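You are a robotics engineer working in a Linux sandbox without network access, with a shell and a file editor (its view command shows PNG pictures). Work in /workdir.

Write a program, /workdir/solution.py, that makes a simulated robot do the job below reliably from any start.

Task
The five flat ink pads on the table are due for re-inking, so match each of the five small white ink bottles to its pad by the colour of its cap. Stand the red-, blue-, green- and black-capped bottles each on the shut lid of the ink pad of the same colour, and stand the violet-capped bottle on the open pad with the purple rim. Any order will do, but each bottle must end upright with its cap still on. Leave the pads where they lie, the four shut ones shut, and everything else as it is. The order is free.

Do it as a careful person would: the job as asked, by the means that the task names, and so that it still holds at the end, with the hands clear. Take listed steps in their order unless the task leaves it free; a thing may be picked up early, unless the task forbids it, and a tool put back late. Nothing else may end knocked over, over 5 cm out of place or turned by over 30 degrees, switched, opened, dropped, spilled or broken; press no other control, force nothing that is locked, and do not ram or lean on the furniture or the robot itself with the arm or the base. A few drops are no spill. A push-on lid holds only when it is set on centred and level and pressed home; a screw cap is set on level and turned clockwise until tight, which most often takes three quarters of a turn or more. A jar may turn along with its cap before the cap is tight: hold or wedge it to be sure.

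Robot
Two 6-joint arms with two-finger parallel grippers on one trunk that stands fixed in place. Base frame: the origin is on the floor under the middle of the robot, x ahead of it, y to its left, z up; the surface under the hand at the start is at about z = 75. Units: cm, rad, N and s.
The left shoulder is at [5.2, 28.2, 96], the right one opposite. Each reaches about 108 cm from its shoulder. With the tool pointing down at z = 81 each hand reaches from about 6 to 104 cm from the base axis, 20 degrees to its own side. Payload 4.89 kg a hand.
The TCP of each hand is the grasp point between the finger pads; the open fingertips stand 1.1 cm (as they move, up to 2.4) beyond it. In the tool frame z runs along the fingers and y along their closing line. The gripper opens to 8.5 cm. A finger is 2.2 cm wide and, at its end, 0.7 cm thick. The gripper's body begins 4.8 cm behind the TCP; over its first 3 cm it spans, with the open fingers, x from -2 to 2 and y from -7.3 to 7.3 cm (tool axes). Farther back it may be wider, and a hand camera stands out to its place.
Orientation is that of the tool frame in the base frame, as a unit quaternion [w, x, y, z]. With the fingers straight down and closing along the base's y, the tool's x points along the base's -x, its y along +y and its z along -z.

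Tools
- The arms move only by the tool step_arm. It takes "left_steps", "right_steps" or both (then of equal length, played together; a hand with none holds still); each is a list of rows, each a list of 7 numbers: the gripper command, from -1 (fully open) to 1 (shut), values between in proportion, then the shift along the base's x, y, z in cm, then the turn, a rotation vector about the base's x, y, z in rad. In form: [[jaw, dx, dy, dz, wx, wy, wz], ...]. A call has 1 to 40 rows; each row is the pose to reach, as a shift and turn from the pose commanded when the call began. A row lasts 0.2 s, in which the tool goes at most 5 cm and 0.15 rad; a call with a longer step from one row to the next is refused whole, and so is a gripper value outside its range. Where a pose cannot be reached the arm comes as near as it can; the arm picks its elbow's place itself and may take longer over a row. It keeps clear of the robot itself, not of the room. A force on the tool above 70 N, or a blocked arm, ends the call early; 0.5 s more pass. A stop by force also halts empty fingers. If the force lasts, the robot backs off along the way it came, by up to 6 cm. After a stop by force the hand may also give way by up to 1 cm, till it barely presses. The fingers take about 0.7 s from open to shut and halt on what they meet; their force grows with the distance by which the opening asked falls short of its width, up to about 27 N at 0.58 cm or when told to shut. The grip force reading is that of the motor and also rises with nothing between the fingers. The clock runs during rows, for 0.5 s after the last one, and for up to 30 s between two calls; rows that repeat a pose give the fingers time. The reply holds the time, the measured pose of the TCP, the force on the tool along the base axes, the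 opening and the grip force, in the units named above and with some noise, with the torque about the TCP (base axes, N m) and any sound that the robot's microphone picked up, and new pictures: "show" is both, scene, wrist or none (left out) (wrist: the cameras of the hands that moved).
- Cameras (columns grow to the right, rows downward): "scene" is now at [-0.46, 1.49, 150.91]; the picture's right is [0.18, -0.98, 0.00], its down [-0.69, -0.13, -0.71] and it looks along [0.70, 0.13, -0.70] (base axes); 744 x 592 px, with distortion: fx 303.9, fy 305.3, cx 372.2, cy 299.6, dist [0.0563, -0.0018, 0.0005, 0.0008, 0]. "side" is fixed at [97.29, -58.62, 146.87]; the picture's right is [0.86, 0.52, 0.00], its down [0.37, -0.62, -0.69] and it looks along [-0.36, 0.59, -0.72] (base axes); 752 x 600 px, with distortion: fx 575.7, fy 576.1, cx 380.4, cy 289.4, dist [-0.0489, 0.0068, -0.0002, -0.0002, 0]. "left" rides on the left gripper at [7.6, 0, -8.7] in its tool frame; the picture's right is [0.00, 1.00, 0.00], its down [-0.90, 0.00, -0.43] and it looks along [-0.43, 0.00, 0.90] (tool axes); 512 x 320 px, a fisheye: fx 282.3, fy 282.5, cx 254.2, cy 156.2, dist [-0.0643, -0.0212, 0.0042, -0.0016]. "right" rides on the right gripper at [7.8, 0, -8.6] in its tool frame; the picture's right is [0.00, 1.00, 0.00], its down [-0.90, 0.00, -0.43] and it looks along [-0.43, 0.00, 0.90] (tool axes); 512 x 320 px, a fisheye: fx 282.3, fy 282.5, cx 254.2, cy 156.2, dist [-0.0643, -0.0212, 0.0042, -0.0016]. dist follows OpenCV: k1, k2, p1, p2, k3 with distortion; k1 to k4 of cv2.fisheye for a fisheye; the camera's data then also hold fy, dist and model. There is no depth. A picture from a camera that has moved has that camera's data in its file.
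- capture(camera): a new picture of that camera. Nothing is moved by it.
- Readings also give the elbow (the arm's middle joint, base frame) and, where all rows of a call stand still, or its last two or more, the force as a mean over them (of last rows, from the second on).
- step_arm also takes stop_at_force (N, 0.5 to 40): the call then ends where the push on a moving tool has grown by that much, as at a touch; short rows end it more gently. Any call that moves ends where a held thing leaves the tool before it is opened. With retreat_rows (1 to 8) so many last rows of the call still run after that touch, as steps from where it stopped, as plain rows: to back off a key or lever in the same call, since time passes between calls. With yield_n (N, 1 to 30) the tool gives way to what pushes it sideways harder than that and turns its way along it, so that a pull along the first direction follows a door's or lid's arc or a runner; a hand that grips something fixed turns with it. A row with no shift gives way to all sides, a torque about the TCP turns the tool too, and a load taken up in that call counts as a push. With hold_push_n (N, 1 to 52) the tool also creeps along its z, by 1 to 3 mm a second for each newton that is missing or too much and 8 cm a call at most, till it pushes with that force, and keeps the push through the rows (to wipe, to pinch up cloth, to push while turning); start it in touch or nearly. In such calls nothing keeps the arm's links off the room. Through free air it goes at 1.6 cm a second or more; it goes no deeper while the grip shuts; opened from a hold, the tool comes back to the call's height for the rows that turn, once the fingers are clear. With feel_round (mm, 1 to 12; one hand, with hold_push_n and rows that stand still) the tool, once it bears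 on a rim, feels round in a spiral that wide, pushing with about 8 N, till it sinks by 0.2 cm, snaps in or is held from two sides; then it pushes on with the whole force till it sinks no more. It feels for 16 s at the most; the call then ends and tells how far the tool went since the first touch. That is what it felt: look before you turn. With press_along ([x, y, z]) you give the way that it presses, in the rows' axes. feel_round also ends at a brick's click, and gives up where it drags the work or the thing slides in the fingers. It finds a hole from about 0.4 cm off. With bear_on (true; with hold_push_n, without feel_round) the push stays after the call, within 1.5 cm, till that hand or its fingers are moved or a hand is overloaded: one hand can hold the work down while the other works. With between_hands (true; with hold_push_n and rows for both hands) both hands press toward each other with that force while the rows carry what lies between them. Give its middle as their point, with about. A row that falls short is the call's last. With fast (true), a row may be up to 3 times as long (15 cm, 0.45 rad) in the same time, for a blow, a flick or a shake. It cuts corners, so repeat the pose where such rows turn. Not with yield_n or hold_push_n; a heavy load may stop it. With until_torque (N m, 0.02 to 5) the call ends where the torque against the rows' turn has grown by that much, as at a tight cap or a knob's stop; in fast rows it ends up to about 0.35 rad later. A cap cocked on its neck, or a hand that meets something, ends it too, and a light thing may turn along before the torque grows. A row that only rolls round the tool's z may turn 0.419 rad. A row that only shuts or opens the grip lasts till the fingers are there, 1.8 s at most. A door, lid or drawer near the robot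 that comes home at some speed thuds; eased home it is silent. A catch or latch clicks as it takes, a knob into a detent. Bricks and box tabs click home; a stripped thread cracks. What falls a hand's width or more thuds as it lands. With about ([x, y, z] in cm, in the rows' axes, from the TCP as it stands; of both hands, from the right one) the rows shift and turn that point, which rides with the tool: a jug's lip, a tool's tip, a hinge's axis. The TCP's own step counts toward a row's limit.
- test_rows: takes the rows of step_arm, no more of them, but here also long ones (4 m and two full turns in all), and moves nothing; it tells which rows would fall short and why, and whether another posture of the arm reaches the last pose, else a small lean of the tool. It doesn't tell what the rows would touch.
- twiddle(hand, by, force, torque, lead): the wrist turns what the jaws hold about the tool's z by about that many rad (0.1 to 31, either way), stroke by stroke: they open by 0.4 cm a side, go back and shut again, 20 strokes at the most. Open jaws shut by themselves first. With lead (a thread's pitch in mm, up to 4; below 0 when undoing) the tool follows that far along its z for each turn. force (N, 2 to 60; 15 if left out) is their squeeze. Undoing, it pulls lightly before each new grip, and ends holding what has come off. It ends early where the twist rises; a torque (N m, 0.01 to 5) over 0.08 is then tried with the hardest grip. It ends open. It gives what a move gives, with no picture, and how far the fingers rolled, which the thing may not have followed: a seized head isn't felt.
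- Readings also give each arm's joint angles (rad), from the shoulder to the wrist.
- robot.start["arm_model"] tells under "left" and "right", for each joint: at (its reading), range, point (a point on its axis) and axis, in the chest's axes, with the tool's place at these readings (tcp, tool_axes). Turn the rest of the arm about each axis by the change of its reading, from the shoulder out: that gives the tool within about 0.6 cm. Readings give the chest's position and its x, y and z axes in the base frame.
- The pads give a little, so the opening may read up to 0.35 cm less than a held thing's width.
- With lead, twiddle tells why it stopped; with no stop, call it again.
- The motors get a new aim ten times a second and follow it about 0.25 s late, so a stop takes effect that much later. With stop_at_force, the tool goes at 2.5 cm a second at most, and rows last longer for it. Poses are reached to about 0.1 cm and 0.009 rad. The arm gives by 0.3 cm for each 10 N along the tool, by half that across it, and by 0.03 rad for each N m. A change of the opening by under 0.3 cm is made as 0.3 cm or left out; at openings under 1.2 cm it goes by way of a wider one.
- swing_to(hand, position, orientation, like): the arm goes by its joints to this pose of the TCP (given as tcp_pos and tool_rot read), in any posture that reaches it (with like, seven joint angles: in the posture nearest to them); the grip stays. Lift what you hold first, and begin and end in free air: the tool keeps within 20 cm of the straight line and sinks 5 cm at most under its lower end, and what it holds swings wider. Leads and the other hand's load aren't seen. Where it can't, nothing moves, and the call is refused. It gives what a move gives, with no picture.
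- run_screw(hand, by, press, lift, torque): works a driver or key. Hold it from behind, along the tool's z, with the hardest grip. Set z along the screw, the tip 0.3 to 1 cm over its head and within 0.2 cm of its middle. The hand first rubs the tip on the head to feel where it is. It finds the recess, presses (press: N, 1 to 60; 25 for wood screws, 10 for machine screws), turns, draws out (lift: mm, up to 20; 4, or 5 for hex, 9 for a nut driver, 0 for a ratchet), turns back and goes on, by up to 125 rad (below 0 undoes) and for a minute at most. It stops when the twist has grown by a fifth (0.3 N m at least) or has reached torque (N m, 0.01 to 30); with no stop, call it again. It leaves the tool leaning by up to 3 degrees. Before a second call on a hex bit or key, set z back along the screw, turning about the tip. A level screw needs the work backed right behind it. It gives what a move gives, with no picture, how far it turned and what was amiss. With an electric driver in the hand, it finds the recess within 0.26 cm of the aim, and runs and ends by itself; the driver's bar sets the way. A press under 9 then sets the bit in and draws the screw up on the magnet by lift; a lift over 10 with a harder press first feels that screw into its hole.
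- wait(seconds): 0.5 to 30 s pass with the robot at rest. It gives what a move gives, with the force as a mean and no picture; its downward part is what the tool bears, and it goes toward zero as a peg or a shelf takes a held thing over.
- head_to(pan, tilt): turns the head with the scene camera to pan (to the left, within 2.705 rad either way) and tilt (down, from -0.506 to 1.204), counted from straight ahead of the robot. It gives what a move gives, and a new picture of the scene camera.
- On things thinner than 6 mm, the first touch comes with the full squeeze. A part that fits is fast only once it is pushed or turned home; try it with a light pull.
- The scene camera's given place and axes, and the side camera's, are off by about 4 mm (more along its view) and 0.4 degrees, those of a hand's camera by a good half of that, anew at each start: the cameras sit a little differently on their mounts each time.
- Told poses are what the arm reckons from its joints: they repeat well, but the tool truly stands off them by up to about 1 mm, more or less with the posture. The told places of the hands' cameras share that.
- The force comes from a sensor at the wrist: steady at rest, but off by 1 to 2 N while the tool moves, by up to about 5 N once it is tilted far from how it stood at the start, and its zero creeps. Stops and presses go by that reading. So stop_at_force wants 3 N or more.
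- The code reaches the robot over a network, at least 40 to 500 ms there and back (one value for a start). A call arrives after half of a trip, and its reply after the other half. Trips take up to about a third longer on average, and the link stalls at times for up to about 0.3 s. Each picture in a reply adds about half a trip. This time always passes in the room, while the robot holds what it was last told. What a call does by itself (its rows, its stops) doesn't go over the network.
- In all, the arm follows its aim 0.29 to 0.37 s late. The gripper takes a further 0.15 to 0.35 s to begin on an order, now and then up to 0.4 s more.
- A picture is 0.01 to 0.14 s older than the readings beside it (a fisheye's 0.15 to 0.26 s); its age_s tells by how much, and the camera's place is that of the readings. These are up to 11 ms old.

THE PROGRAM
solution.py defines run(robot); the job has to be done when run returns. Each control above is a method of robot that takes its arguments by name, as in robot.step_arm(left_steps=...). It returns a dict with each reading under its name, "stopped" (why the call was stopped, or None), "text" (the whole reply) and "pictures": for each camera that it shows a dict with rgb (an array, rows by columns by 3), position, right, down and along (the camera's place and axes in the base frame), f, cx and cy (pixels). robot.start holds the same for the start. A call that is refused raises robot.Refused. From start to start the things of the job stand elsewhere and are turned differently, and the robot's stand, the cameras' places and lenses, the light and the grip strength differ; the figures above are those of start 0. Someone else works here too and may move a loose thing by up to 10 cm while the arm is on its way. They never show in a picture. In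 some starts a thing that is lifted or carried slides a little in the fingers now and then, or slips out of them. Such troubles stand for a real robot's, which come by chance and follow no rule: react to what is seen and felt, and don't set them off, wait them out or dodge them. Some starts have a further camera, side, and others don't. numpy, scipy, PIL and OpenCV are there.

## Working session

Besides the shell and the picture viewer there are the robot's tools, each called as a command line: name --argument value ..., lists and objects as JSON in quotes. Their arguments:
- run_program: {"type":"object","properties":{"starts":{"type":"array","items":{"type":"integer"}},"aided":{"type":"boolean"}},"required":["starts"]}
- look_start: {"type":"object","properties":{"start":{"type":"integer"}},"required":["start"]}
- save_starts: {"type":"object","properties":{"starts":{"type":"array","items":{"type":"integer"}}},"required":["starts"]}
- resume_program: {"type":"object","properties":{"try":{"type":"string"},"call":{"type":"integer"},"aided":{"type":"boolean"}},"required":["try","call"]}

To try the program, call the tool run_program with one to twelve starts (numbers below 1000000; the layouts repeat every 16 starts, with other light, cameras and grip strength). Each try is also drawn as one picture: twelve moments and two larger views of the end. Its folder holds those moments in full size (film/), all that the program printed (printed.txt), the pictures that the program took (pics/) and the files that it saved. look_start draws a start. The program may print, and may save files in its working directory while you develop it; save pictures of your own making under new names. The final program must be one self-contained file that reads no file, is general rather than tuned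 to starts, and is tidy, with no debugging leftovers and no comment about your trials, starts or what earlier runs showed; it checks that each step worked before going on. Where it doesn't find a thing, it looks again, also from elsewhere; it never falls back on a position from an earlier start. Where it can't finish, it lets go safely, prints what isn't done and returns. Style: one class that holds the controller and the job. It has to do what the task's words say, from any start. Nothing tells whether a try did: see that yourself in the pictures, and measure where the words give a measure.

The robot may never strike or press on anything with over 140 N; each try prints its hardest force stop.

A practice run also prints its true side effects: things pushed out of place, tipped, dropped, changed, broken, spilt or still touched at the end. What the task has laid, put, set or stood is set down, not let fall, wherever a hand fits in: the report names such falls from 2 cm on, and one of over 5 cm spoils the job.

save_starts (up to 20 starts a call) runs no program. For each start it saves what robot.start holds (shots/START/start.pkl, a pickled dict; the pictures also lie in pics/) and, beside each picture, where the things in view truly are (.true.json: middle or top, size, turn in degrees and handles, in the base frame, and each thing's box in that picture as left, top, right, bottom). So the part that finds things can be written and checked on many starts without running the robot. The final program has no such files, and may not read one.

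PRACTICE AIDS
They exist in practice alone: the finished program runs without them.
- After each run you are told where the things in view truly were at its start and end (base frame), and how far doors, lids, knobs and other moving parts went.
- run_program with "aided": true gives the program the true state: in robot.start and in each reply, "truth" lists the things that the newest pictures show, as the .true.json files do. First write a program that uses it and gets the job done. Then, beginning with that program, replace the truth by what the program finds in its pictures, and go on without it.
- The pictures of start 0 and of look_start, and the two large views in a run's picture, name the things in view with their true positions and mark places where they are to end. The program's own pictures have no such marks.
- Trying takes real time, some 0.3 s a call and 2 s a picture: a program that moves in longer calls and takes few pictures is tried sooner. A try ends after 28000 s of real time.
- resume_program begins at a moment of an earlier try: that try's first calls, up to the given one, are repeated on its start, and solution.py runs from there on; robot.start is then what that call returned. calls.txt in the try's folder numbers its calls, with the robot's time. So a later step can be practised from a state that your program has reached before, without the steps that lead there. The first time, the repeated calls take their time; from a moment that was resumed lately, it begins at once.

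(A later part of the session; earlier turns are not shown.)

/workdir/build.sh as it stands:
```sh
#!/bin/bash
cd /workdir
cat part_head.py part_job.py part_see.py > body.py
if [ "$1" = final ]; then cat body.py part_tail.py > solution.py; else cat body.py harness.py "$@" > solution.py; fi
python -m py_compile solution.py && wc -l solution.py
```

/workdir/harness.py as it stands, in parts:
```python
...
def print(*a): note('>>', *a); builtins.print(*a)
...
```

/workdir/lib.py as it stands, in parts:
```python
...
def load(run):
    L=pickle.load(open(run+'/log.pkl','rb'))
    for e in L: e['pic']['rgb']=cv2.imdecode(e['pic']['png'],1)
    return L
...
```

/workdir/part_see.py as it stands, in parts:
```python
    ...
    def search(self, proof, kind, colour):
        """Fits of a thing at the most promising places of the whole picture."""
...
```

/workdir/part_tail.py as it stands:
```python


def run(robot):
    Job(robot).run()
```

run_program --starts '[20013,31022,42031,53040,64049,75058,86067,97076,108085,119094,130103,141112]' --aided false

```text
start 20013: the program ran to its end; ended at 184 s after 68 calls; force stops 0; side effects: none; picture: runs/015_start20013/film.png
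truly, at the start (base frame, cm): roll-on pad ink middle [55.0, -10.0, 79.2], turned -90.0 degrees; hinged ink pad middle [66.3, 31.5, 75.6], turned 71.0 degrees; roll-on pad ink middle [55.0, -22.0, 79.2], turned -90.0 degrees; hinged ink pad middle [65.3, 9.8, 75.6], turned -3.0 degrees; roll-on pad ink middle [55.0, 26.0, 79.2], turned -90.0 degrees; hinged ink pad middle [66.9, -10.7, 75.6], turned -139.0 degrees; roll-on pad ink middle [55.0, 14.0, 79.2], turned -90.0 degrees; hinged ink pad middle [63.5, -27.7, 75.6], turned 71.0 degrees; roll-on pad ink middle [55.0, 2.0, 79.2], turned -90.0 degrees; stamp pad middle [86.4, -13.2, 75.7], turned 111.0 degrees; ink bottle cap middle [55.0, 26.0, 82.5], turned -90.0 degrees; ink bottle cap middle [55.0, -22.0, 82.5], turned -90.0 degrees; ink bottle cap middle [55.0, 14.0, 82.5], turned -90.0 degrees; black ink pad lid middle [63.6, -27.7, 76.4], turned to -0.0 degrees (shut 0.0, open 125.0); ink bottle cap middle [55.0, -10.0, 82.5], turned -90.0 degrees; ink bottle cap middle [55.0, 2.0, 82.5], turned -90.0 degrees
truly, at the end (base frame, cm): roll-on pad ink middle [66.2, 31.8, 80.9], turned -53.0 degrees; hinged ink pad middle [66.3, 31.5, 75.6], turned 71.0 degrees; roll-on pad ink middle [65.2, 9.9, 80.9], turned -71.0 degrees; hinged ink pad middle [65.3, 9.8, 75.6], turned -3.0 degrees; roll-on pad ink middle [66.9, -10.7, 80.9], turned -88.0 degrees; hinged ink pad middle [66.9, -10.7, 75.6], turned -139.0 degrees; roll-on pad ink middle [63.7, -27.5, 80.9], turned -125.0 degrees; hinged ink pad middle [63.5, -27.7, 75.6], turned 71.0 degrees; roll-on pad ink middle [86.0, -12.7, 80.4], turned -141.0 degrees; stamp pad middle [86.4, -13.2, 75.7], turned 111.0 degrees; ink bottle cap middle [66.2,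 31.8, 84.1], turned -53.0 degrees; ink bottle cap middle [63.7, -27.5, 84.1], turned -125.0 degrees
truly, parts that move: black ink pad lid turns from 0 (shut) to 125 (open) degrees: -0 at the start, -0 to -0 on the way, -0 at the end; red ink pad lid turns from 0 (shut) to 125 (open) degrees: -0 at the start, -0 to -0 on the way, -0 at the end; blue ink pad lid turns from 0 (shut) to 125 (open) degrees: -0 at the start, -0 to -0 on the way, -0 at the end; green ink pad lid turns from 0 (shut) to 125 (open) degrees: -0 at the start, -0 to -0 on the way, -0 at the end
All five bottles stand on their pads.

start 31022: the program ran to its end; ended at 212 s after 75 calls; force stops 0; side effects: none; picture: runs/015_start31022/film.png
truly, at the start (base frame, cm): roll-on pad ink middle [65.0, -10.0, 79.2], turned -90.0 degrees; hinged ink pad middle [72.2, 23.7, 75.6], turned -89.0 degrees; roll-on pad ink middle [65.0, -22.0, 79.2], turned -90.0 degrees; hinged ink pad middle [75.6, 8.0, 75.6], turned 125.0 degrees; roll-on pad ink middle [65.0, 26.0, 79.2], turned -90.0 degrees; hinged ink pad middle [81.7, -9.8, 75.6], turned 153.0 degrees; roll-on pad ink middle [65.0, 14.0, 79.2], turned -90.0 degrees; hinged ink pad middle [76.7, -35.7, 75.6], turned 45.0 degrees; roll-on pad ink middle [65.0, 2.0, 79.2], turned -90.0 degrees; stamp pad middle [99.6, -19.6, 75.7], turned -78.0 degrees; ink bottle cap middle [65.0, -22.0, 82.5], turned -90.0 degrees; ink bottle cap middle [65.0, -10.0, 82.5], turned -90.0 degrees; ink bottle cap middle [65.0, 26.0, 82.5], turned -90.0 degrees; ink bottle cap middle [65.0, 14.0, 82.5], turned -90.0 degrees; black ink pad lid middle [76.7, -35.8, 76.4], turned to -0.0 degrees (shut 0.0, open 125.0); red ink pad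 lid middle [72.1, 23.7, 76.4], turned to -0.0 degrees (shut 0.0, open 125.0)
truly, at the end (base frame, cm): roll-on pad ink middle [72.2, 23.8, 80.9], turned -64.0 degrees; hinged ink pad middle [72.2, 23.7, 75.6], turned -89.0 degrees; roll-on pad ink middle [75.4, 8.2, 80.9], turned -74.0 degrees; hinged ink pad middle [75.6, 8.0, 75.6], turned 125.0 degrees; roll-on pad ink middle [81.6, -9.5, 80.9], turned -116.0 degrees; hinged ink pad middle [81.7, -9.8, 75.6], turned 153.0 degrees; roll-on pad ink middle [76.9, -35.5, 80.9], turned -128.0 degrees; hinged ink pad middle [76.7, -35.7, 75.6], turned 45.0 degrees; roll-on pad ink middle [99.6, -19.2, 80.4], turned -142.0 degrees; stamp pad middle [99.6, -19.6, 75.7], turned -78.0 degrees
truly, parts that move: black ink pad lid turns from 0 (shut) to 125 (open) degrees: -0 at the start, -0 to -0 on the way, -0 at the end; red ink pad lid turns from 0 (shut) to 125 (open) degrees: -0 at the start, -0 to -0 on the way, -0 at the end; blue ink pad lid turns from 0 (shut) to 125 (open) degrees: -0 at the start, -0 to -0 on the way, -0 at the end; green ink pad lid turns from 0 (shut) to 125 (open) degrees: -0 at the start, -0 to -0 on the way, -0 at the end
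All five bottles stand on their pads.

start 42031: the program ran to its end; ended at 194 s after 68 calls; force stops 0; side effects: none; picture: runs/015_start42031/film.png
truly, at the start (base frame, cm): roll-on pad ink middle [65.0, -10.0, 79.2], turned -90.0 degrees; hinged ink pad middle [80.7, 34.9, 75.6], turned 153.0 degrees; roll-on pad ink middle [65.0, -22.0, 79.2], turned -90.0 degrees; hinged ink pad middle [80.1, 10.9, 75.6], turned 56.0 degrees; roll-on pad ink middle [65.0, 26.0, 79.2], turned -90.0 degrees; hinged ink pad middle [74.0, -9.4, 75.6], turned 154.0 degrees; roll-on pad ink middle [65.0, 14.0, 79.2], turned -90.0 degrees; hinged ink pad middle [80.6, -23.7, 75.6], turned -34.0 degrees; roll-on pad ink middle [65.0, 2.0, 79.2], turned -90.0 degrees; stamp pad middle [98.2, -13.1, 75.7], turned 16.0 degrees; ink bottle cap middle [65.0, 26.0, 82.5], turned -90.0 degrees; ink bottle cap middle [65.0, -22.0, 82.5], turned -90.0 degrees; ink bottle cap middle [65.0, 14.0, 82.5], turned -90.0 degrees; black ink pad lid middle [80.6, -23.8, 76.4], turned to -0.0 degrees (shut 0.0, open 125.0); ink bottle cap middle [65.0, -10.0, 82.5], turned -90.0 degrees; red ink pad lid middle [80.7, 35.0, 76.4], turned to -0.0 degrees (shut 0.0, open 125.0)
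truly, at the end (base frame, cm): roll-on pad ink middle [80.6, 34.5, 80.9], turned -54.0 degrees; hinged ink pad middle [80.7, 34.9, 75.6], turned 153.0 degrees; roll-on pad ink middle [80.2, 11.3, 80.9], turned -73.0 degrees; hinged ink pad middle [80.1, 10.9, 75.6], turned 56.0 degrees; roll-on pad ink middle [73.9, -9.4, 80.9], turned -169.0 degrees; hinged ink pad middle [74.0, -9.4, 75.6], turned 154.0 degrees; roll-on pad ink middle [80.8, -23.7, 80.9], turned -120.0 degrees; hinged ink pad middle [80.6, -23.7, 75.6], turned -34.0 degrees; roll-on pad ink middle [98.7, -12.8, 80.4], turned -138.0 degrees; stamp pad middle [98.2, -13.1, 75.7], turned 16.0 degrees
truly, parts that move: black ink pad lid turns from 0 (shut) to 125 (open) degrees: -0 at the start, -0 to -0 on the way, -0 at the end; red ink pad lid turns from 0 (shut) to 125 (open) degrees: -0 at the start, -0 to -0 on the way, -0 at the end; blue ink pad lid turns from 0 (shut) to 125 (open) degrees: -0 at the start, -0 to -0 on the way, -0 at the end; green ink pad lid turns from 0 (shut) to 125 (open) degrees: -0 at the start, -0 to -0 on the way, -0 at the end
All five bottles stand on their pads.

start 53040: the program ran to its end; ended at 801 s after 240 calls; force stops 0; side effects: violet inker on the floor; violet inker/cap on the floor; violet inker was dropped, not set down; picture: runs/015_start53040/film.png
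truly, at the start (base frame, cm): roll-on pad ink middle [65.0, -10.0, 79.2], turned -90.0 degrees; hinged ink pad middle [83.7, 31.6, 75.6], turned 63.0 degrees; roll-on pad ink middle [65.0, -22.0, 79.2], turned -90.0 degrees; hinged ink pad middle [75.1, 7.6, 75.6], turned 27.0 degrees; roll-on pad ink middle [65.0, 26.0, 79.2], turned -90.0 degrees; hinged ink pad middle [79.9, -7.0, 75.6], turned 128.0 degrees; roll-on pad ink middle [65.0, 14.0, 79.2], turned -90.0 degrees; hinged ink pad middle [74.8, -29.9, 75.6], turned 108.0 degrees; roll-on pad ink middle [65.0, 2.0, 79.2], turned -90.0 degrees; stamp pad middle [90.6, -20.2, 75.7], turned -86.0 degrees; ink bottle cap middle [65.0, -22.0, 82.5], turned -90.0 degrees; ink bottle cap middle [65.0, 26.0, 82.5], turned -90.0 degrees; black ink pad lid middle [74.9, -29.9, 76.4], turned to -0.0 degrees (shut 0.0, open 125.0); red ink pad lid middle [83.8, 31.6, 76.4], turned to -0.0 degrees (shut 0.0, open 125.0); ink bottle cap middle [65.0, 14.0, 82.5], turned -90.0 degrees; ink bottle cap middle [65.0, -10.0, 82.5], turned -90.0 degrees
truly, at the end (base frame, cm): roll-on pad ink middle [83.5, 31.6, 80.9], turned -27.0 degrees; hinged ink pad middle [83.7, 31.6, 75.6], turned 63.0 degrees; roll-on pad ink middle [75.5, 7.6, 80.9], turned -73.0 degrees; hinged ink pad middle [75.3, 7.9, 75.6], turned 25.0 degrees; roll-on pad ink middle [80.0, -6.9, 80.9], turned -114.0 degrees; hinged ink pad middle [79.9, -7.0, 75.6], turned 128.0 degrees; roll-on pad ink middle [74.7, -29.4, 80.9], turned -126.0 degrees; hinged ink pad middle [74.8, -29.9, 75.6], turned 108.0 degrees; roll-on pad ink middle [31.7, -6.5, 1.5], turned 107.0 degrees; stamp pad middle [90.6, -20.2, 75.7], turned -86.0 degrees
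truly, parts that move: black ink pad lid turns from 0 (shut) to 125 (open) degrees: -0 at the start, -0 to -0 on the way, -0 at the end; red ink pad lid turns from 0 (shut) to 125 (open) degrees: -0 at the start, -0 to -0 on the way, -0 at the end; blue ink pad lid turns from 0 (shut) to 125 (open) degrees: -0 at the start, -0 to -0 on the way, -0 at the end; green ink pad lid turns from 0 (shut) to 125 (open) degrees: -0 at the start, -0 to -0 on the way, -0 at the end
Setback: the violet bottle slipped from the fingers
Setback: the violet bottle slipped from the fingers
Setback: the violet bottle slipped from the fingers
Setback: the violet bottle slipped from the fingers
Setback: the violet bottle isn't to be seen
Setback: the violet bottle isn't to be seen
Setback: the violet bottle isn't to be seen
Setback: the violet bottle isn't to be seen
Not on its pad: the bottle for violet.

start 64049: the program ran to its end; ended at 251 s after 78 calls; force stops 0; side effects: none; picture: runs/015_start64049/film.png
truly, at the start (base frame, cm): roll-on pad ink middle [65.0, -15.0, 79.2], turned -90.0 degrees; hinged ink pad middle [78.2, 23.0, 75.6], turned -66.0 degrees; roll-on pad ink middle [65.0, -27.0, 79.2], turned -90.0 degrees; hinged ink pad middle [80.4, 4.2, 75.6], turned 159.0 degrees; roll-on pad ink middle [65.0, 21.0, 79.2], turned -90.0 degrees; hinged ink pad middle [74.6, -16.5, 75.6], turned -15.0 degrees; roll-on pad ink middle [65.0, 9.0, 79.2], turned -90.0 degrees; hinged ink pad middle [67.5, -37.4, 75.6], turned -62.0 degrees; roll-on pad ink middle [65.0, -3.0, 79.2], turned -90.0 degrees; stamp pad middle [92.3, -21.6, 75.7], turned -66.0 degrees; ink bottle cap middle [65.0, 21.0, 82.5], turned -90.0 degrees; ink bottle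 cap middle [65.0, 9.0, 82.5], turned -90.0 degrees; ink bottle cap middle [65.0, -27.0, 82.5], turned -90.0 degrees; black ink pad lid middle [67.4, -37.4, 76.4], turned to -0.0 degrees (shut 0.0, open 125.0); ink bottle cap middle [65.0, -3.0, 82.5], turned -90.0 degrees; red ink pad lid middle [78.1, 23.0, 76.4], turned to -0.0 degrees (shut 0.0, open 125.0)
truly, at the end (base frame, cm): roll-on pad ink middle [78.6, 23.1, 80.9], turned -61.0 degrees; hinged ink pad middle [78.2, 23.0, 75.6], turned -66.0 degrees; roll-on pad ink middle [80.1, 4.7, 80.9], turned -129.0 degrees; hinged ink pad middle [80.4, 4.2, 75.6], turned 159.0 degrees; roll-on pad ink middle [74.2, -16.0, 80.9], turned -60.0 degrees; hinged ink pad middle [74.6, -16.5, 75.6], turned -15.0 degrees; roll-on pad ink middle [67.2, -37.2, 80.9], turned -126.0 degrees; hinged ink pad middle [67.5, -37.4, 75.6], turned -62.0 degrees; roll-on pad ink middle [91.9, -21.0, 80.4], turned -137.0 degrees; stamp pad middle [92.3, -21.6, 75.7], turned -66.0 degrees; ink bottle cap middle [67.2, -37.2, 84.1], turned -126.0 degrees
truly, parts that move: black ink pad lid turns from 0 (shut) to 125 (open) degrees: -0 at the start, -0 to -0 on the way, -0 at the end; red ink pad lid turns from 0 (shut) to 125 (open) degrees: -0 at the start, -0 to -0 on the way, -0 at the end; blue ink pad lid turns from 0 (shut) to 125 (open) degrees: -0 at the start, -0 to -0 on the way, -0 at the end; green ink pad lid turns from 0 (shut) to 125 (open) degrees: -0 at the start, -0 to -0 on the way, -0 at the end
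All five bottles stand on their pads.

start 75058: the program ran to its end; ended at 250 s after 89 calls; force stops 0; side effects: none; picture: runs/015_start75058/film.png
truly, at the start (base frame, cm): roll-on pad ink middle [60.0, -10.0, 79.2], turned -90.0 degrees; hinged ink pad middle [76.9, 22.8, 75.6], turned -114.0 degrees; roll-on pad ink middle [60.0, -22.0, 79.2], turned -90.0 degrees; hinged ink pad middle [74.7, 11.4, 75.6], turned -2.0 degrees; roll-on pad ink middle [60.0, 26.0, 79.2], turned -90.0 degrees; hinged ink pad middle [72.1, -8.4, 75.6], turned 74.0 degrees; roll-on pad ink middle [60.0, 14.0, 79.2], turned -90.0 degrees; hinged ink pad middle [70.0, -30.7, 75.6], turned 71.0 degrees; roll-on pad ink middle [60.0, 2.0, 79.2], turned -90.0 degrees; stamp pad middle [84.3, -13.9, 75.7], turned -157.0 degrees; ink bottle cap middle [60.0, -22.0, 82.5], turned -90.0 degrees; ink bottle cap middle [60.0, -10.0, 82.5], turned -90.0 degrees; ink bottle cap middle [60.0, 26.0, 82.5], turned -90.0 degrees; ink bottle cap middle [60.0, 14.0, 82.5], turned -90.0 degrees; ink bottle cap middle [60.0, 2.0, 82.5], turned -90.0 degrees; black ink pad lid middle [70.1, -30.7, 76.4], turned to -0.0 degrees (shut 0.0, open 125.0)
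truly, at the end (base frame, cm): roll-on pad ink middle [76.6, 23.1, 80.9], turned 21.0 degrees; hinged ink pad middle [76.9, 22.8, 75.6], turned -114.0 degrees; roll-on pad ink middle [74.9, 11.3, 80.9], turned -76.0 degrees; hinged ink pad middle [74.9, 11.4, 75.6], turned -2.0 degrees; roll-on pad ink middle [72.3, -8.6, 80.9], turned -59.0 degrees; hinged ink pad middle [72.1, -8.4, 75.6], turned 74.0 degrees; roll-on pad ink middle [69.1, -30.7, 80.9], turned -127.0 degrees; hinged ink pad middle [70.0, -30.7, 75.6], turned 71.0 degrees; roll-on pad ink middle [84.4, -13.6, 80.4], turned -138.0 degrees; stamp pad middle [84.3, -13.9, 75.7], turned -157.0 degrees
truly, parts that move: black ink pad lid turns from 0 (shut) to 125 (open) degrees: -0 at the start, -0 to -0 on the way, -0 at the end; red ink pad lid turns from 0 (shut) to 125 (open) degrees: -0 at the start, -0 to -0 on the way, -0 at the end; blue ink pad lid turns from 0 (shut) to 125 (open) degrees: -0 at the start, -0 to -0 on the way, -0 at the end; green ink pad lid turns from 0 (shut) to 125 (open) degrees: -0 at the start, -0 to -0 on the way, -0 at the end
Setback: the red bottle slipped from the fingers
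Setback: the red bottle slipped from the fingers
All five bottles stand on their pads.

start 86067: the program ran to its end; ended at 458 s after 171 calls; force stops 0; side effects: none; picture: runs/015_start86067/film.png
truly, at the start (base frame, cm): roll-on pad ink middle [60.0, -5.0, 79.2], turned -90.0 degrees; hinged ink pad middle [74.6, 41.8, 75.6], turned 148.0 degrees; roll-on pad ink middle [60.0, -17.0, 79.2], turned -90.0 degrees; hinged ink pad middle [69.7, 13.5, 75.6], turned -147.0 degrees; roll-on pad ink middle [60.0, 31.0, 79.2], turned -90.0 degrees; hinged ink pad middle [70.6, 0.4, 75.6], turned 28.0 degrees; roll-on pad ink middle [60.0, 19.0, 79.2], turned -90.0 degrees; hinged ink pad middle [69.5, -19.0, 75.6], turned -1.0 degrees; roll-on pad ink middle [60.0, 7.0, 79.2], turned -90.0 degrees; stamp pad middle [90.6, -2.5, 75.7], turned -96.0 degrees; ink bottle cap middle [60.0, -17.0, 82.5], turned -90.0 degrees; ink bottle cap middle [60.0, 31.0, 82.5], turned -90.0 degrees; ink bottle cap middle [60.0, -5.0, 82.5], turned -90.0 degrees; ink bottle cap middle [60.0, 19.0, 82.5], turned -90.0 degrees; black ink pad lid middle [69.5, -19.1, 76.4], turned to -0.0 degrees (shut 0.0, open 125.0); red ink pad lid middle [74.6, 41.8, 76.4], turned to -0.0 degrees (shut 0.0, open 125.0)
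truly, at the end (base frame, cm): roll-on pad ink middle [73.8, 39.9, 80.9], turned -22.0 degrees; hinged ink pad middle [74.6, 41.8, 75.6], turned 148.0 degrees; roll-on pad ink middle [69.6, 13.7, 80.9], turned -46.0 degrees; hinged ink pad middle [69.7, 13.5, 75.6], turned -147.0 degrees; roll-on pad ink middle [70.3, 0.6, 80.9], turned -161.0 degrees; hinged ink pad middle [70.6, 0.4, 75.6], turned 29.0 degrees; roll-on pad ink middle [69.3, -18.9, 80.9], turned -118.0 degrees; hinged ink pad middle [69.5, -19.0, 75.6], turned -1.0 degrees; roll-on pad ink middle [90.6, -2.1, 80.4], turned -136.0 degrees; stamp pad middle [90.6, -2.5, 75.7], turned -96.0 degrees
truly, parts that move: black ink pad lid turns from 0 (shut) to 125 (open) degrees: -0 at the start, -0 to -0 on the way, -0 at the end; red ink pad lid turns from 0 (shut) to 125 (open) degrees: -0 at the start, -0 to -0 on the way, -0 at the end; blue ink pad lid turns from 0 (shut) to 125 (open) degrees: -0 at the start, -0 to -0 on the way, -0 at the end; green ink pad lid turns from 0 (shut) to 125 (open) degrees: -0 at the start, -0 to -0 on the way, -0 at the end
Setback: the green bottle slipped from the fingers
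Setback: the green bottle can't be set down where it belongs
Setback: there is no way to move the green bottle
Setback: the red bottle slipped from the fingers
All five bottles stand on their pads.

start 97076: the program ran to its end; ended at 267 s after 100 calls; force stops 0; side effects: none; picture: runs/015_start97076/film.png
truly, at the start (base frame, cm): roll-on pad ink middle [60.0, -5.0, 79.2], turned -90.0 degrees; hinged ink pad middle [75.8, 31.2, 75.6], turned -118.0 degrees; roll-on pad ink middle [60.0, -17.0, 79.2], turned -90.0 degrees; hinged ink pad middle [73.3, 10.1, 75.6], turned -120.0 degrees; roll-on pad ink middle [60.0, 31.0, 79.2], turned -90.0 degrees; hinged ink pad middle [78.9, -7.0, 75.6], turned -99.0 degrees; roll-on pad ink middle [60.0, 19.0, 79.2], turned -90.0 degrees; hinged ink pad middle [72.1, -31.0, 75.6], turned 141.0 degrees; roll-on pad ink middle [60.0, 7.0, 79.2], turned -90.0 degrees; stamp pad middle [92.4, -15.4, 75.7], turned 26.0 degrees; ink bottle cap middle [60.0, -17.0, 82.5], turned -90.0 degrees; ink bottle cap middle [60.0, -5.0, 82.5], turned -90.0 degrees; ink bottle cap middle [60.0, 19.0, 82.5], turned -90.0 degrees; ink bottle cap middle [60.0, 31.0, 82.5], turned -90.0 degrees; ink bottle cap middle [60.0, 7.0, 82.5], turned -90.0 degrees; black ink pad lid middle [72.1, -31.0, 76.4], turned to -0.0 degrees (shut 0.0, open 125.0)
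truly, at the end (base frame, cm): roll-on pad ink middle [76.3, 31.5, 80.9], turned -162.0 degrees; hinged ink pad middle [75.8, 31.2, 75.6], turned -118.0 degrees; roll-on pad ink middle [73.3, 10.1, 80.9], turned -80.0 degrees; hinged ink pad middle [73.4, 10.0, 75.6], turned -121.0 degrees; roll-on pad ink middle [78.9, -6.7, 80.9], turned -117.0 degrees; hinged ink pad middle [78.9, -7.0, 75.6], turned -99.0 degrees; roll-on pad ink middle [71.7, -30.5, 80.9], turned -133.0 degrees; hinged ink pad middle [72.1, -31.0, 75.6], turned 141.0 degrees; roll-on pad ink middle [92.6, -15.0, 80.4], turned -143.0 degrees; stamp pad middle [92.4, -15.4, 75.7], turned 26.0 degrees
truly, parts that move: black ink pad lid turns from 0 (shut) to 125 (open) degrees: -0 at the start, -0 to -0 on the way, -0 at the end; blue ink pad lid turns from 0 (shut) to 125 (open) degrees: -0 at the start, -0 to -0 on the way, -0 at the end; red ink pad lid turns from 0 (shut) to 125 (open) degrees: -0 at the start, -0 to -0 on the way, -0 at the end; green ink pad lid turns from 0 (shut) to 125 (open) degrees: -0 at the start, -0 to -0 on the way, -0 at the end
Setback: the red bottle slipped from the fingers
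Setback: the red bottle slipped from the fingers
All five bottles stand on their pads.

start 108085: the program ran to its end; ended at 296 s after 92 calls; force stops 0; side effects: none; picture: runs/015_start108085/film.png
truly, at the start (base frame, cm): roll-on pad ink middle [60.0, -10.0, 79.2], turned -90.0 degrees; hinged ink pad middle [72.4, 29.2, 75.6], turned -29.0 degrees; roll-on pad ink middle [60.0, -22.0, 79.2], turned -90.0 degrees; hinged ink pad middle [71.6, 10.9, 75.6], turned 152.0 degrees; roll-on pad ink middle [60.0, 26.0, 79.2], turned -90.0 degrees; hinged ink pad middle [73.6, -14.1, 75.6], turned 20.0 degrees; roll-on pad ink middle [60.0, 14.0, 79.2], turned -90.0 degrees; hinged ink pad middle [72.6, -33.7, 75.6], turned -126.0 degrees; roll-on pad ink middle [60.0, 2.0, 79.2], turned -90.0 degrees; stamp pad middle [86.2, -15.6, 75.7], turned 144.0 degrees; ink bottle cap middle [60.0, -22.0, 82.5], turned -90.0 degrees; ink bottle cap middle [60.0, 26.0, 82.5], turned -90.0 degrees; ink bottle cap middle [60.0, 14.0, 82.5], turned -90.0 degrees; ink bottle cap middle [60.0, -10.0, 82.5], turned -90.0 degrees; black ink pad lid middle [72.5, -33.7, 76.4], turned to -0.0 degrees (shut 0.0, open 125.0); ink bottle cap middle [60.0, 2.0, 82.5], turned -90.0 degrees
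truly, at the end (base frame, cm): roll-on pad ink middle [72.0, 29.4, 80.9], turned -22.0 degrees; hinged ink pad middle [72.4, 29.2, 75.6], turned -29.0 degrees; roll-on pad ink middle [71.4, 10.9, 80.9], turned -43.0 degrees; hinged ink pad middle [71.6, 10.9, 75.6], turned 152.0 degrees; roll-on pad ink middle [73.5, -13.9, 80.9], turned -120.0 degrees; hinged ink pad middle [73.6, -14.1, 75.6], turned 20.0 degrees; roll-on pad ink middle [72.2, -33.0, 80.9], turned -128.0 degrees; hinged ink pad middle [72.6, -33.7, 75.6], turned -126.0 degrees; roll-on pad ink middle [85.8, -15.1, 80.4], turned -144.0 degrees; stamp pad middle [86.2, -15.6, 75.7], turned 144.0 degrees
truly, parts that move: black ink pad lid turns from 0 (shut) to 125 (open) degrees: -0 at the start, -0 to -0 on the way, -0 at the end; red ink pad lid turns from 0 (shut) to 125 (open) degrees: -0 at the start, -0 to -0 on the way, -0 at the end; blue ink pad lid turns from 0 (shut) to 125 (open) degrees: -0 at the start, -0 to -0 on the way, -0 at the end; green ink pad lid turns from 0 (shut) to 125 (open) degrees: -0 at the start, -0 to -0 on the way, -0 at the end
Setback: the red bottle slipped from the fingers
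All five bottles stand on their pads.

start 119094: the program ran to its end; ended at 271 s after 96 calls; force stops 0; side effects: none; picture: runs/015_start119094/film.png
truly, at the start (base frame, cm): roll-on pad ink middle [60.0, -15.0, 79.2], turned -90.0 degrees; hinged ink pad middle [69.2, 20.5, 75.6], turned -73.0 degrees; roll-on pad ink middle [60.0, -27.0, 79.2], turned -90.0 degrees; hinged ink pad middle [70.3, 2.9, 75.6], turned -139.0 degrees; roll-on pad ink middle [60.0, 21.0, 79.2], turned -90.0 degrees; hinged ink pad middle [74.9, -10.8, 75.6], turned -57.0 degrees; roll-on pad ink middle [60.0, 9.0, 79.2], turned -90.0 degrees; hinged ink pad middle [72.3, -28.5, 75.6], turned -96.0 degrees; roll-on pad ink middle [60.0, -3.0, 79.2], turned -90.0 degrees; stamp pad middle [94.6, -24.1, 75.7], turned -56.0 degrees; ink bottle cap middle [60.0, 21.0, 82.5], turned -90.0 degrees; ink bottle cap middle [60.0, -27.0, 82.5], turned -90.0 degrees; ink bottle cap middle [60.0, 9.0, 82.5], turned -90.0 degrees; ink bottle cap middle [60.0, -15.0, 82.5], turned -90.0 degrees; red ink pad lid middle [69.1, 20.5, 76.4], turned to -0.0 degrees (shut 0.0, open 125.0); ink bottle cap middle [60.0, -3.0, 82.5], turned -90.0 degrees
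truly, at the end (base frame, cm): roll-on pad ink middle [69.3, 20.6, 80.9], turned -2.0 degrees; hinged ink pad middle [69.2, 20.5, 75.6], turned -73.0 degrees; roll-on pad ink middle [70.5, 2.9, 80.9], turned -70.0 degrees; hinged ink pad middle [70.3, 2.9, 75.6], turned -139.0 degrees; roll-on pad ink middle [74.9, -10.9, 80.9], turned -116.0 degrees; hinged ink pad middle [74.9, -10.8, 75.6], turned -57.0 degrees; roll-on pad ink middle [71.9, -28.5, 80.9], turned -122.0 degrees; hinged ink pad middle [72.3, -28.5, 75.6], turned -96.0 degrees; roll-on pad ink middle [94.6, -23.8, 80.4], turned -142.0 degrees; stamp pad middle [94.6, -24.1, 75.7], turned -56.0 degrees
truly, parts that move: red ink pad lid turns from 0 (shut) to 125 (open) degrees: -0 at the start, -0 to -0 on the way, -0 at the end; blue ink pad lid turns from 0 (shut) to 125 (open) degrees: -0 at the start, -0 to -0 on the way, -0 at the end; green ink pad lid turns from 0 (shut) to 125 (open) degrees: -0 at the start, -0 to -0 on the way, -0 at the end; black ink pad lid turns from 0 (shut) to 125 (open) degrees: -0 at the start, -0 to -0 on the way, -0 at the end
Setback: the red bottle slipped from the fingers
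Setback: the red bottle slipped from the fingers
All five bottles stand on their pads.

start 130103: the program ran to its end; ended at 191 s after 76 calls; force stops 0; side effects: none; picture: runs/015_start130103/film.png
truly, at the start (base frame, cm): roll-on pad ink middle [60.0, -5.0, 79.2], turned -90.0 degrees; hinged ink pad middle [71.9, 26.4, 75.6], turned -91.0 degrees; roll-on pad ink middle [60.0, -17.0, 79.2], turned -90.0 degrees; hinged ink pad middle [75.1, 9.7, 75.6], turned -70.0 degrees; roll-on pad ink middle [60.0, 31.0, 79.2], turned -90.0 degrees; hinged ink pad middle [72.7, -8.0, 75.6], turned -79.0 degrees; roll-on pad ink middle [60.0, 19.0, 79.2], turned -90.0 degrees; hinged ink pad middle [69.1, -21.6, 75.6], turned -18.0 degrees; roll-on pad ink middle [60.0, 7.0, 79.2], turned -90.0 degrees; stamp pad middle [86.7, -11.1, 75.7], turned 94.0 degrees; ink bottle cap middle [60.0, -17.0, 82.5], turned -90.0 degrees; ink bottle cap middle [60.0, 31.0, 82.5], turned -90.0 degrees; ink bottle cap middle [60.0, 19.0, 82.5], turned -90.0 degrees; ink bottle cap middle [60.0, -5.0, 82.5], turned -90.0 degrees; ink bottle cap middle [60.0, 7.0, 82.5], turned -90.0 degrees; red ink pad lid middle [71.8, 26.4, 76.4], turned to -0.0 degrees (shut 0.0, open 125.0)
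truly, at the end (base frame, cm): roll-on pad ink middle [72.3, 26.2, 80.9], turned -62.0 degrees; hinged ink pad middle [71.9, 26.4, 75.6], turned -91.0 degrees; roll-on pad ink middle [75.1, 9.4, 80.9], turned -78.0 degrees; hinged ink pad middle [75.1, 9.7, 75.6], turned -70.0 degrees; roll-on pad ink middle [72.9, -8.1, 80.9], turned -115.0 degrees; hinged ink pad middle [72.7, -8.0, 75.6], turned -79.0 degrees; roll-on pad ink middle [68.3, -21.4, 80.9], turned -120.0 degrees; hinged ink pad middle [69.1, -21.6, 75.6], turned -18.0 degrees; roll-on pad ink middle [86.1, -10.8, 80.4], turned -140.0 degrees; stamp pad middle [86.7, -11.1, 75.7], turned 94.0 degrees
truly, parts that move: red ink pad lid turns from 0 (shut) to 125 (open) degrees: -0 at the start, -0 to -0 on the way, -0 at the end; blue ink pad lid turns from 0 (shut) to 125 (open) degrees: -0 at the start, -0 to -0 on the way, -0 at the end; black ink pad lid turns from 0 (shut) to 125 (open) degrees: -0 at the start, -0 to -0 on the way, -0 at the end; green ink pad lid turns from 0 (shut) to 125 (open) degrees: -0 at the start, -0 to -0 on the way, -0 at the end
All five bottles stand on their pads.

start 141112: the program ran to its end; ended at 281 s after 85 calls; force stops 0; side effects: none; picture: runs/015_start141112/film.png
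truly, at the start (base frame, cm): roll-on pad ink middle [55.0, -10.0, 79.2], turned -90.0 degrees; hinged ink pad middle [67.2, 34.2, 75.6], turned -92.0 degrees; roll-on pad ink middle [55.0, -22.0, 79.2], turned -90.0 degrees; hinged ink pad middle [68.6, 8.9, 75.6], turned -171.0 degrees; roll-on pad ink middle [55.0, 26.0, 79.2], turned -90.0 degrees; hinged ink pad middle [67.2, -4.2, 75.6], turned -34.0 degrees; roll-on pad ink middle [55.0, 14.0, 79.2], turned -90.0 degrees; hinged ink pad middle [69.0, -26.6, 75.6], turned -172.0 degrees; roll-on pad ink middle [55.0, 2.0, 79.2], turned -90.0 degrees; stamp pad middle [86.4, -6.1, 75.7], turned -10.0 degrees; ink bottle cap middle [55.0, 26.0, 82.5], turned -90.0 degrees; ink bottle cap middle [55.0, -22.0, 82.5], turned -90.0 degrees; ink bottle cap middle [55.0, 14.0, 82.5], turned -90.0 degrees; ink bottle cap middle [55.0, -10.0, 82.5], turned -90.0 degrees; red ink pad lid middle [67.1, 34.2, 76.4], turned to -0.0 degrees (shut 0.0, open 125.0); black ink pad lid middle [69.0, -26.5, 76.4], turned to -0.0 degrees (shut 0.0, open 125.0)
truly, at the end (base frame, cm): roll-on pad ink middle [67.1, 34.7, 80.9], turned -74.0 degrees; hinged ink pad middle [67.2, 34.2, 75.6], turned -92.0 degrees; roll-on pad ink middle [68.5, 8.9, 80.9], turned -74.0 degrees; hinged ink pad middle [68.6, 8.9, 75.6], turned -171.0 degrees; roll-on pad ink middle [67.3, -4.4, 80.9], turned -112.0 degrees; hinged ink pad middle [67.2, -4.2, 75.6], turned -34.0 degrees; roll-on pad ink middle [68.9, -26.6, 80.9], turned -125.0 degrees; hinged ink pad middle [69.0, -26.6, 75.6], turned -172.0 degrees; roll-on pad ink middle [86.2, -5.8, 80.4], turned -143.0 degrees; stamp pad middle [86.4, -6.1, 75.7], turned -10.0 degrees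; ink bottle cap middle [67.1, 34.7, 84.1], turned -74.0 degrees
truly, parts that move: red ink pad lid turns from 0 (shut) to 125 (open) degrees: -0 at the start, -0 to -0 on the way, -0 at the end; black ink pad lid turns from 0 (shut) to 125 (open) degrees: -0 at the start, -0 to -0 on the way, -0 at the end; blue ink pad lid turns from 0 (shut) to 125 (open) degrees: -0 at the start, -0 to -0 on the way, -0 at the end; green ink pad lid turns from 0 (shut) to 125 (open) degrees: -0 at the start, -0 to -0 on the way, -0 at the end
Setback: the red bottle slipped from the fingers
All five bottles stand on their pads.
```

```bash
cd /workdir && cp solution.py final_v1.py; head -c 600 runs/015_start53040/calls.txt; echo; wc -l runs/015_start53040/calls.txt; ls runs/015_start53040 runs/015_start53040/pics | head -20; ./build.sh
```

```text
1 5.1 s step_arm
2 7.8 s step_arm
3 12.9 s step_arm
4 16.1 s step_arm
5 23.4 s step_arm
6 27.0 s step_arm
7 29.6 s test_rows
8 32.1 s step_arm
9 33.0 s test_rows
10 39.0 s step_arm
11 42.0 s step_arm
12 43.8 s step_arm
13 45.7 s step_arm
14 48.0 s step_arm
15 49.5 s step_arm
16 52.2 s step_arm
17 55.0 s test_rows
18 60.1 s step_arm
19 62.2 s step_arm
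20 63.7 s test_rows
21 69.7 s step_arm
22 72.3 s step_arm
23 73.6 s step_arm
24 75.7 s step_arm
25 77.2 s step_arm
26 82.4 s step_arm
27 84.5 s step_arm
28 87.3 s test_rows
29 92.4 s step_arm
30 97.5 s step_arm
31 100.6 s step_arm
32 102.2 s test_
240 runs/015_start53040/calls.txt
runs/015_start53040:
calls.txt
film
film.png
pics
printed.txt
solution.py

runs/015_start53040/pics:
000_left.json
000_left.png
000_right.json
000_right.png
000_scene.json
000_scene.png
000_side.json
000_side.png
006_left.json
006_left.png
009_right.json
1013 solution.py
```

run_program --starts '[53040,86067]' --aided true

```text
start 53040: the program ran to its end; ended at 205 s after 70 calls; force stops 0; side effects: none; picture: runs/016_start53040/film.png
truly, at the start (base frame, cm): roll-on pad ink middle [65.0, -10.0, 79.2], turned -90.0 degrees; hinged ink pad middle [83.7, 31.6, 75.6], turned 63.0 degrees; roll-on pad ink middle [65.0, -22.0, 79.2], turned -90.0 degrees; hinged ink pad middle [75.1, 7.6, 75.6], turned 27.0 degrees; roll-on pad ink middle [65.0, 26.0, 79.2], turned -90.0 degrees; hinged ink pad middle [79.9, -7.0, 75.6], turned 128.0 degrees; roll-on pad ink middle [65.0, 14.0, 79.2], turned -90.0 degrees; hinged ink pad middle [74.8, -29.9, 75.6], turned 108.0 degrees; roll-on pad ink middle [65.0, 2.0, 79.2], turned -90.0 degrees; stamp pad middle [90.6, -20.2, 75.7], turned -86.0 degrees; ink bottle cap middle [65.0, -22.0, 82.5], turned -90.0 degrees; ink bottle cap middle [65.0, 26.0, 82.5], turned -90.0 degrees; black ink pad lid middle [74.9, -29.9, 76.4], turned to -0.0 degrees (shut 0.0, open 125.0); red ink pad lid middle [83.8, 31.6, 76.4], turned to -0.0 degrees (shut 0.0, open 125.0); ink bottle cap middle [65.0, 14.0, 82.5], turned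 -90.0 degrees; ink bottle cap middle [65.0, -10.0, 82.5], turned -90.0 degrees
truly, at the end (base frame, cm): roll-on pad ink middle [83.9, 31.4, 80.9], turned -57.0 degrees; hinged ink pad middle [83.7, 31.6, 75.6], turned 63.0 degrees; roll-on pad ink middle [75.2, 7.2, 80.9], turned -77.0 degrees; hinged ink pad middle [75.1, 7.6, 75.6], turned 27.0 degrees; roll-on pad ink middle [80.0, -6.8, 80.9], turned -116.0 degrees; hinged ink pad middle [79.9, -7.0, 75.6], turned 128.0 degrees; roll-on pad ink middle [74.3, -29.8, 80.9], turned -132.0 degrees; hinged ink pad middle [74.8, -29.9, 75.6], turned 108.0 degrees; roll-on pad ink middle [91.0, -20.0, 80.4], turned -140.0 degrees; stamp pad middle [90.6, -20.2, 75.7], turned -86.0 degrees
truly, parts that move: black ink pad lid turns from 0 (shut) to 125 (open) degrees: -0 at the start, -0 to -0 on the way, -0 at the end; red ink pad lid turns from 0 (shut) to 125 (open) degrees: -0 at the start, -0 to -0 on the way, -0 at the end; blue ink pad lid turns from 0 (shut) to 125 (open) degrees: -0 at the start, -0 to -0 on the way, -0 at the end; green ink pad lid turns from 0 (shut) to 125 (open) degrees: -0 at the start, -0 to -0 on the way, -0 at the end
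All five bottles stand on their pads.

start 86067: the program ran to its end; ended at 204 s after 78 calls; force stops 0; side effects: none; picture: runs/016_start86067/film.png
truly, at the start (base frame, cm): roll-on pad ink middle [60.0, -5.0, 79.2], turned -90.0 degrees; hinged ink pad middle [74.6, 41.8, 75.6], turned 148.0 degrees; roll-on pad ink middle [60.0, -17.0, 79.2], turned -90.0 degrees; hinged ink pad middle [69.7, 13.5, 75.6], turned -147.0 degrees; roll-on pad ink middle [60.0, 31.0, 79.2], turned -90.0 degrees; hinged ink pad middle [70.6, 0.4, 75.6], turned 28.0 degrees; roll-on pad ink middle [60.0, 19.0, 79.2], turned -90.0 degrees; hinged ink pad middle [69.5, -19.0, 75.6], turned -1.0 degrees; roll-on pad ink middle [60.0, 7.0, 79.2], turned -90.0 degrees; stamp pad middle [90.6, -2.5, 75.7], turned -96.0 degrees; ink bottle cap middle [60.0, -17.0, 82.5], turned -90.0 degrees; ink bottle cap middle [60.0, 31.0, 82.5], turned -90.0 degrees; ink bottle cap middle [60.0, -5.0, 82.5], turned -90.0 degrees; ink bottle cap middle [60.0, 19.0, 82.5], turned -90.0 degrees; black ink pad lid middle [69.5, -19.1, 76.4], turned to -0.0 degrees (shut 0.0, open 125.0); red ink pad lid middle [74.6, 41.8, 76.4], turned to -0.0 degrees (shut 0.0, open 125.0)
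truly, at the end (base frame, cm): roll-on pad ink middle [74.9, 41.5, 80.9], turned -53.0 degrees; hinged ink pad middle [74.6, 41.8, 75.6], turned 148.0 degrees; roll-on pad ink middle [69.6, 13.5, 80.9], turned -47.0 degrees; hinged ink pad middle [69.7, 13.5, 75.6], turned -147.0 degrees; roll-on pad ink middle [71.0, 0.5, 80.9], turned -140.0 degrees; hinged ink pad middle [70.6, 0.4, 75.6], turned 28.0 degrees; roll-on pad ink middle [69.3, -18.7, 80.9], turned -118.0 degrees; hinged ink pad middle [69.5, -19.0, 75.6], turned -1.0 degrees; roll-on pad ink middle [90.5, -2.2, 80.4], turned -136.0 degrees; stamp pad middle [90.6, -2.5, 75.7], turned -96.0 degrees
truly, parts that move: black ink pad lid turns from 0 (shut) to 125 (open) degrees: -0 at the start, -0 to -0 on the way, -0 at the end; red ink pad lid turns from 0 (shut) to 125 (open) degrees: -0 at the start, -0 to -0 on the way, -0 at the end; blue ink pad lid turns from 0 (shut) to 125 (open) degrees: -0 at the start, -0 to -0 on the way, -0 at the end; green ink pad lid turns from 0 (shut) to 125 (open) degrees: -0 at the start, -0 to -0 on the way, -0 at the end
All five bottles stand on their pads.
```

```bash
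cd /workdir && cat > pm.py <<'E'
import sys,glob,cv2,json,numpy as np,os
run,a,b=sys.argv[1],int(sys.argv[2]),int(sys.argv[3])
fs=[f for f in sorted(glob.glob(f'runs/{run}/pics/*.png')) if a<=int(os.path.basename(f)[:3])<=b and ('left' in f or 'right' in f)]
ims=[]
for f in fs:
    im=cv2.resize(cv2.imread(f),(384,240)); p=json.load(open(f[:-4]+'.json'))
    pos=p.get('position') or p.get('place')
    cv2.putText(im,os.path.basename(f)[:-4]+' '+' '.join('%.0f'%v for v in pos),(3,14),0,0.5,(0,255,0),1); ims.append(im)
while len(ims)%4: ims.append(np.zeros_like(ims[0]))
cv2.imwrite('v/a.png',np.vstack([np.hstack(ims[i:i+4]) for i in range(0,len(ims),4)])); print(len(fs))
E
python pm.py 015_start53040 9 62; sed -n 9,62p runs/015_start53040/calls.txt | awk '{printf "%s:%s%s ", $1,$2,($4=="test_rows"?"T":"")}'
```

```text
12
9:33.0T 10:39.0 11:42.0 12:43.8 13:45.7 14:48.0 15:49.5 16:52.2 17:55.0T 18:60.1 19:62.2 20:63.7T 21:69.7 22:72.3 23:73.6 24:75.7 25:77.2 26:82.4 27:84.5 28:87.3T 29:92.4 30:97.5 31:100.6 32:102.2T 33:108.2 34:110.8 35:112.0 36:114.1 37:115.6 38:120.7 39:125.8 40:129.0 41:131.7T 42:136.8 43:139.1 44:140.7T 45:146.7 46:149.1 47:150.6 48:151.9 49:155.9 50:157.8 51:159.3 52:161.5 53:164.4 54:167.1 55:168.2T 56:171.2 57:172.1T 58:178.1 59:180.4 60:182.2 61:185.5 62:188.1 
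```

View /workdir/v/a.png

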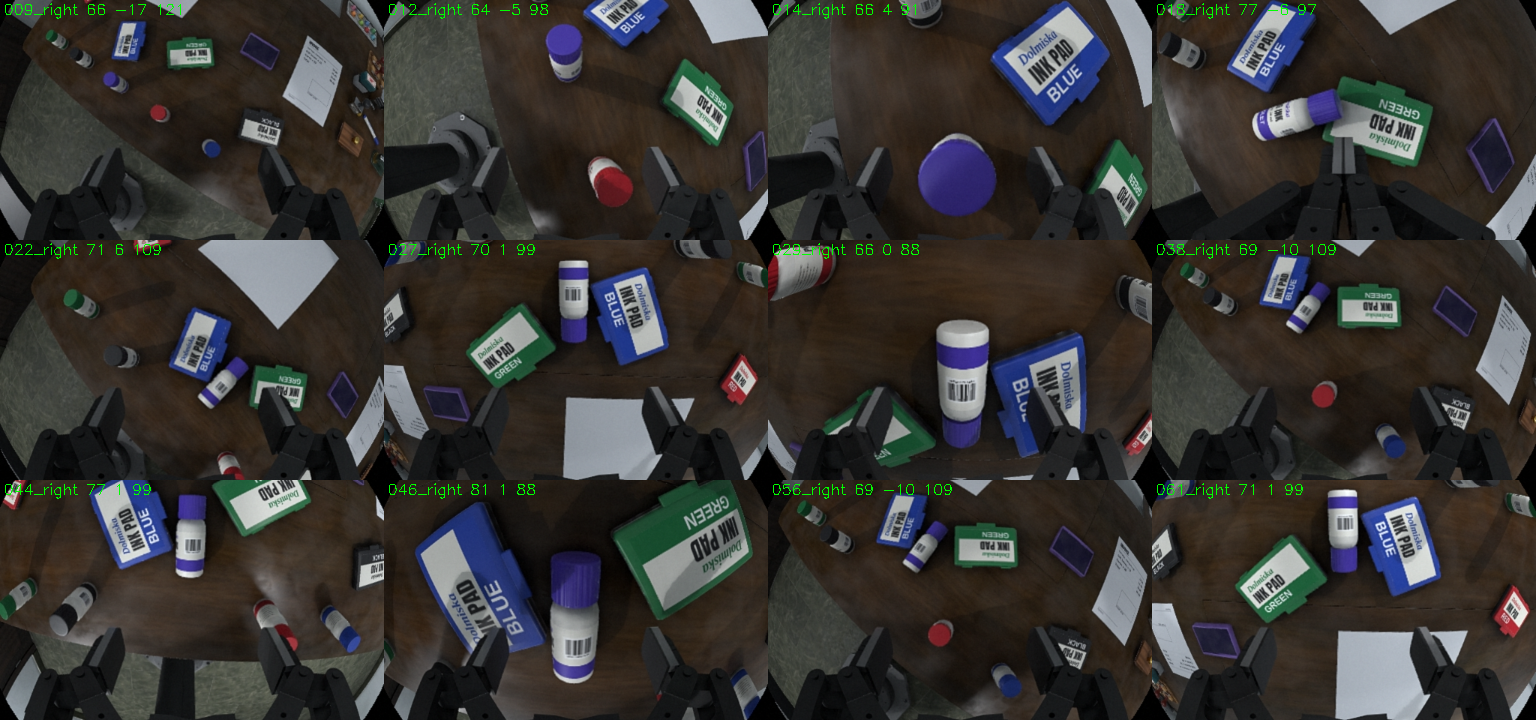

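```bash
cd /workdir && python pm.py 015_start53040 62 100; python - <<'E'
import glob,re
import collections
for f in sorted(glob.glob('/workdir/runs/0*/out.txt')):
    T=open(f).read().split('\n'); last=None
    for i,l in enumerate(T):
        if l.startswith(' plan'): last=l
        if ' pick ' in l and l.startswith(' pic') and last and 'shallow' in last:
            nxt=[x for x in T[i+1:i+9]]
            ws=[re.search(r' w ([\d.]+)',x).group(1) for x in nxt if ' w ' in x][:5]
            sb=[x for x in nxt if '>>' in x][:1]
            print(f.split('/')[-2],re.search(r'\[.*?\]',last).group(0),ws,sb)
E
```

```text
16
008_start24 [59.84  0.96 79.14  1.7   0.  ] ['8.53', '2.99', '2.99', '2.99', '2.99'] []
008_start26 [64.27 -3.73 79.14  0.63 -0.  ] ['2.81', '2.81', '2.75', '2.75', '2.75'] []
008_start26 [64.7  -2.4  79.14  1.84  0.  ] ['2.99', '2.99', '2.96', '2.96', '5.19'] []
008_start27 [71.17 -7.57 79.14  3.66 -0.  ] ['2.81', '2.81', '2.81', '2.81', '2.81'] []
008_start27 [72.51 -7.18 79.14  0.05  0.  ] ['2.85', '2.85', '2.85', '2.85', '2.85'] []
009_start27 [72.   -6.63 79.14  0.53  0.  ] ['2.77', '2.77', '2.77', '2.77', '2.77'] []
009_start27 [76.85  3.4  79.14  4.81  0.  ] ['2.69', '2.69', '2.69', '0.0', '5.23'] ['>> Setback: the green bottle slipped from the fingers']
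010_start32 [80.48  1.71 79.14  1.93  0.  ] ['8.53', '2.79', '2.79', '2.79', '2.79'] []
010_start34 [84.16 -7.38 79.14  3.01  0.  ] ['8.52', '2.84', '2.84', '2.8', '2.8'] []
010_start36 [75.44  0.4  79.14  0.16 -0.  ] ['8.53', '2.73', '2.73', '2.73', '2.73'] []
014_start61 [60.09 -5.71 79.14  3.84 -0.  ] ['2.68', '2.68', '2.68', '2.68', '5.28'] []
014_start63 [66.83 -4.11 79.14  0.24  0.  ] ['2.75', '2.75', '2.75', '2.75', '5.24'] []
014_start65 [ 86.03 -24.55  79.14   3.34   0.  ] ['3.0', '3.0', '3.0', '3.0', '3.0'] []
```

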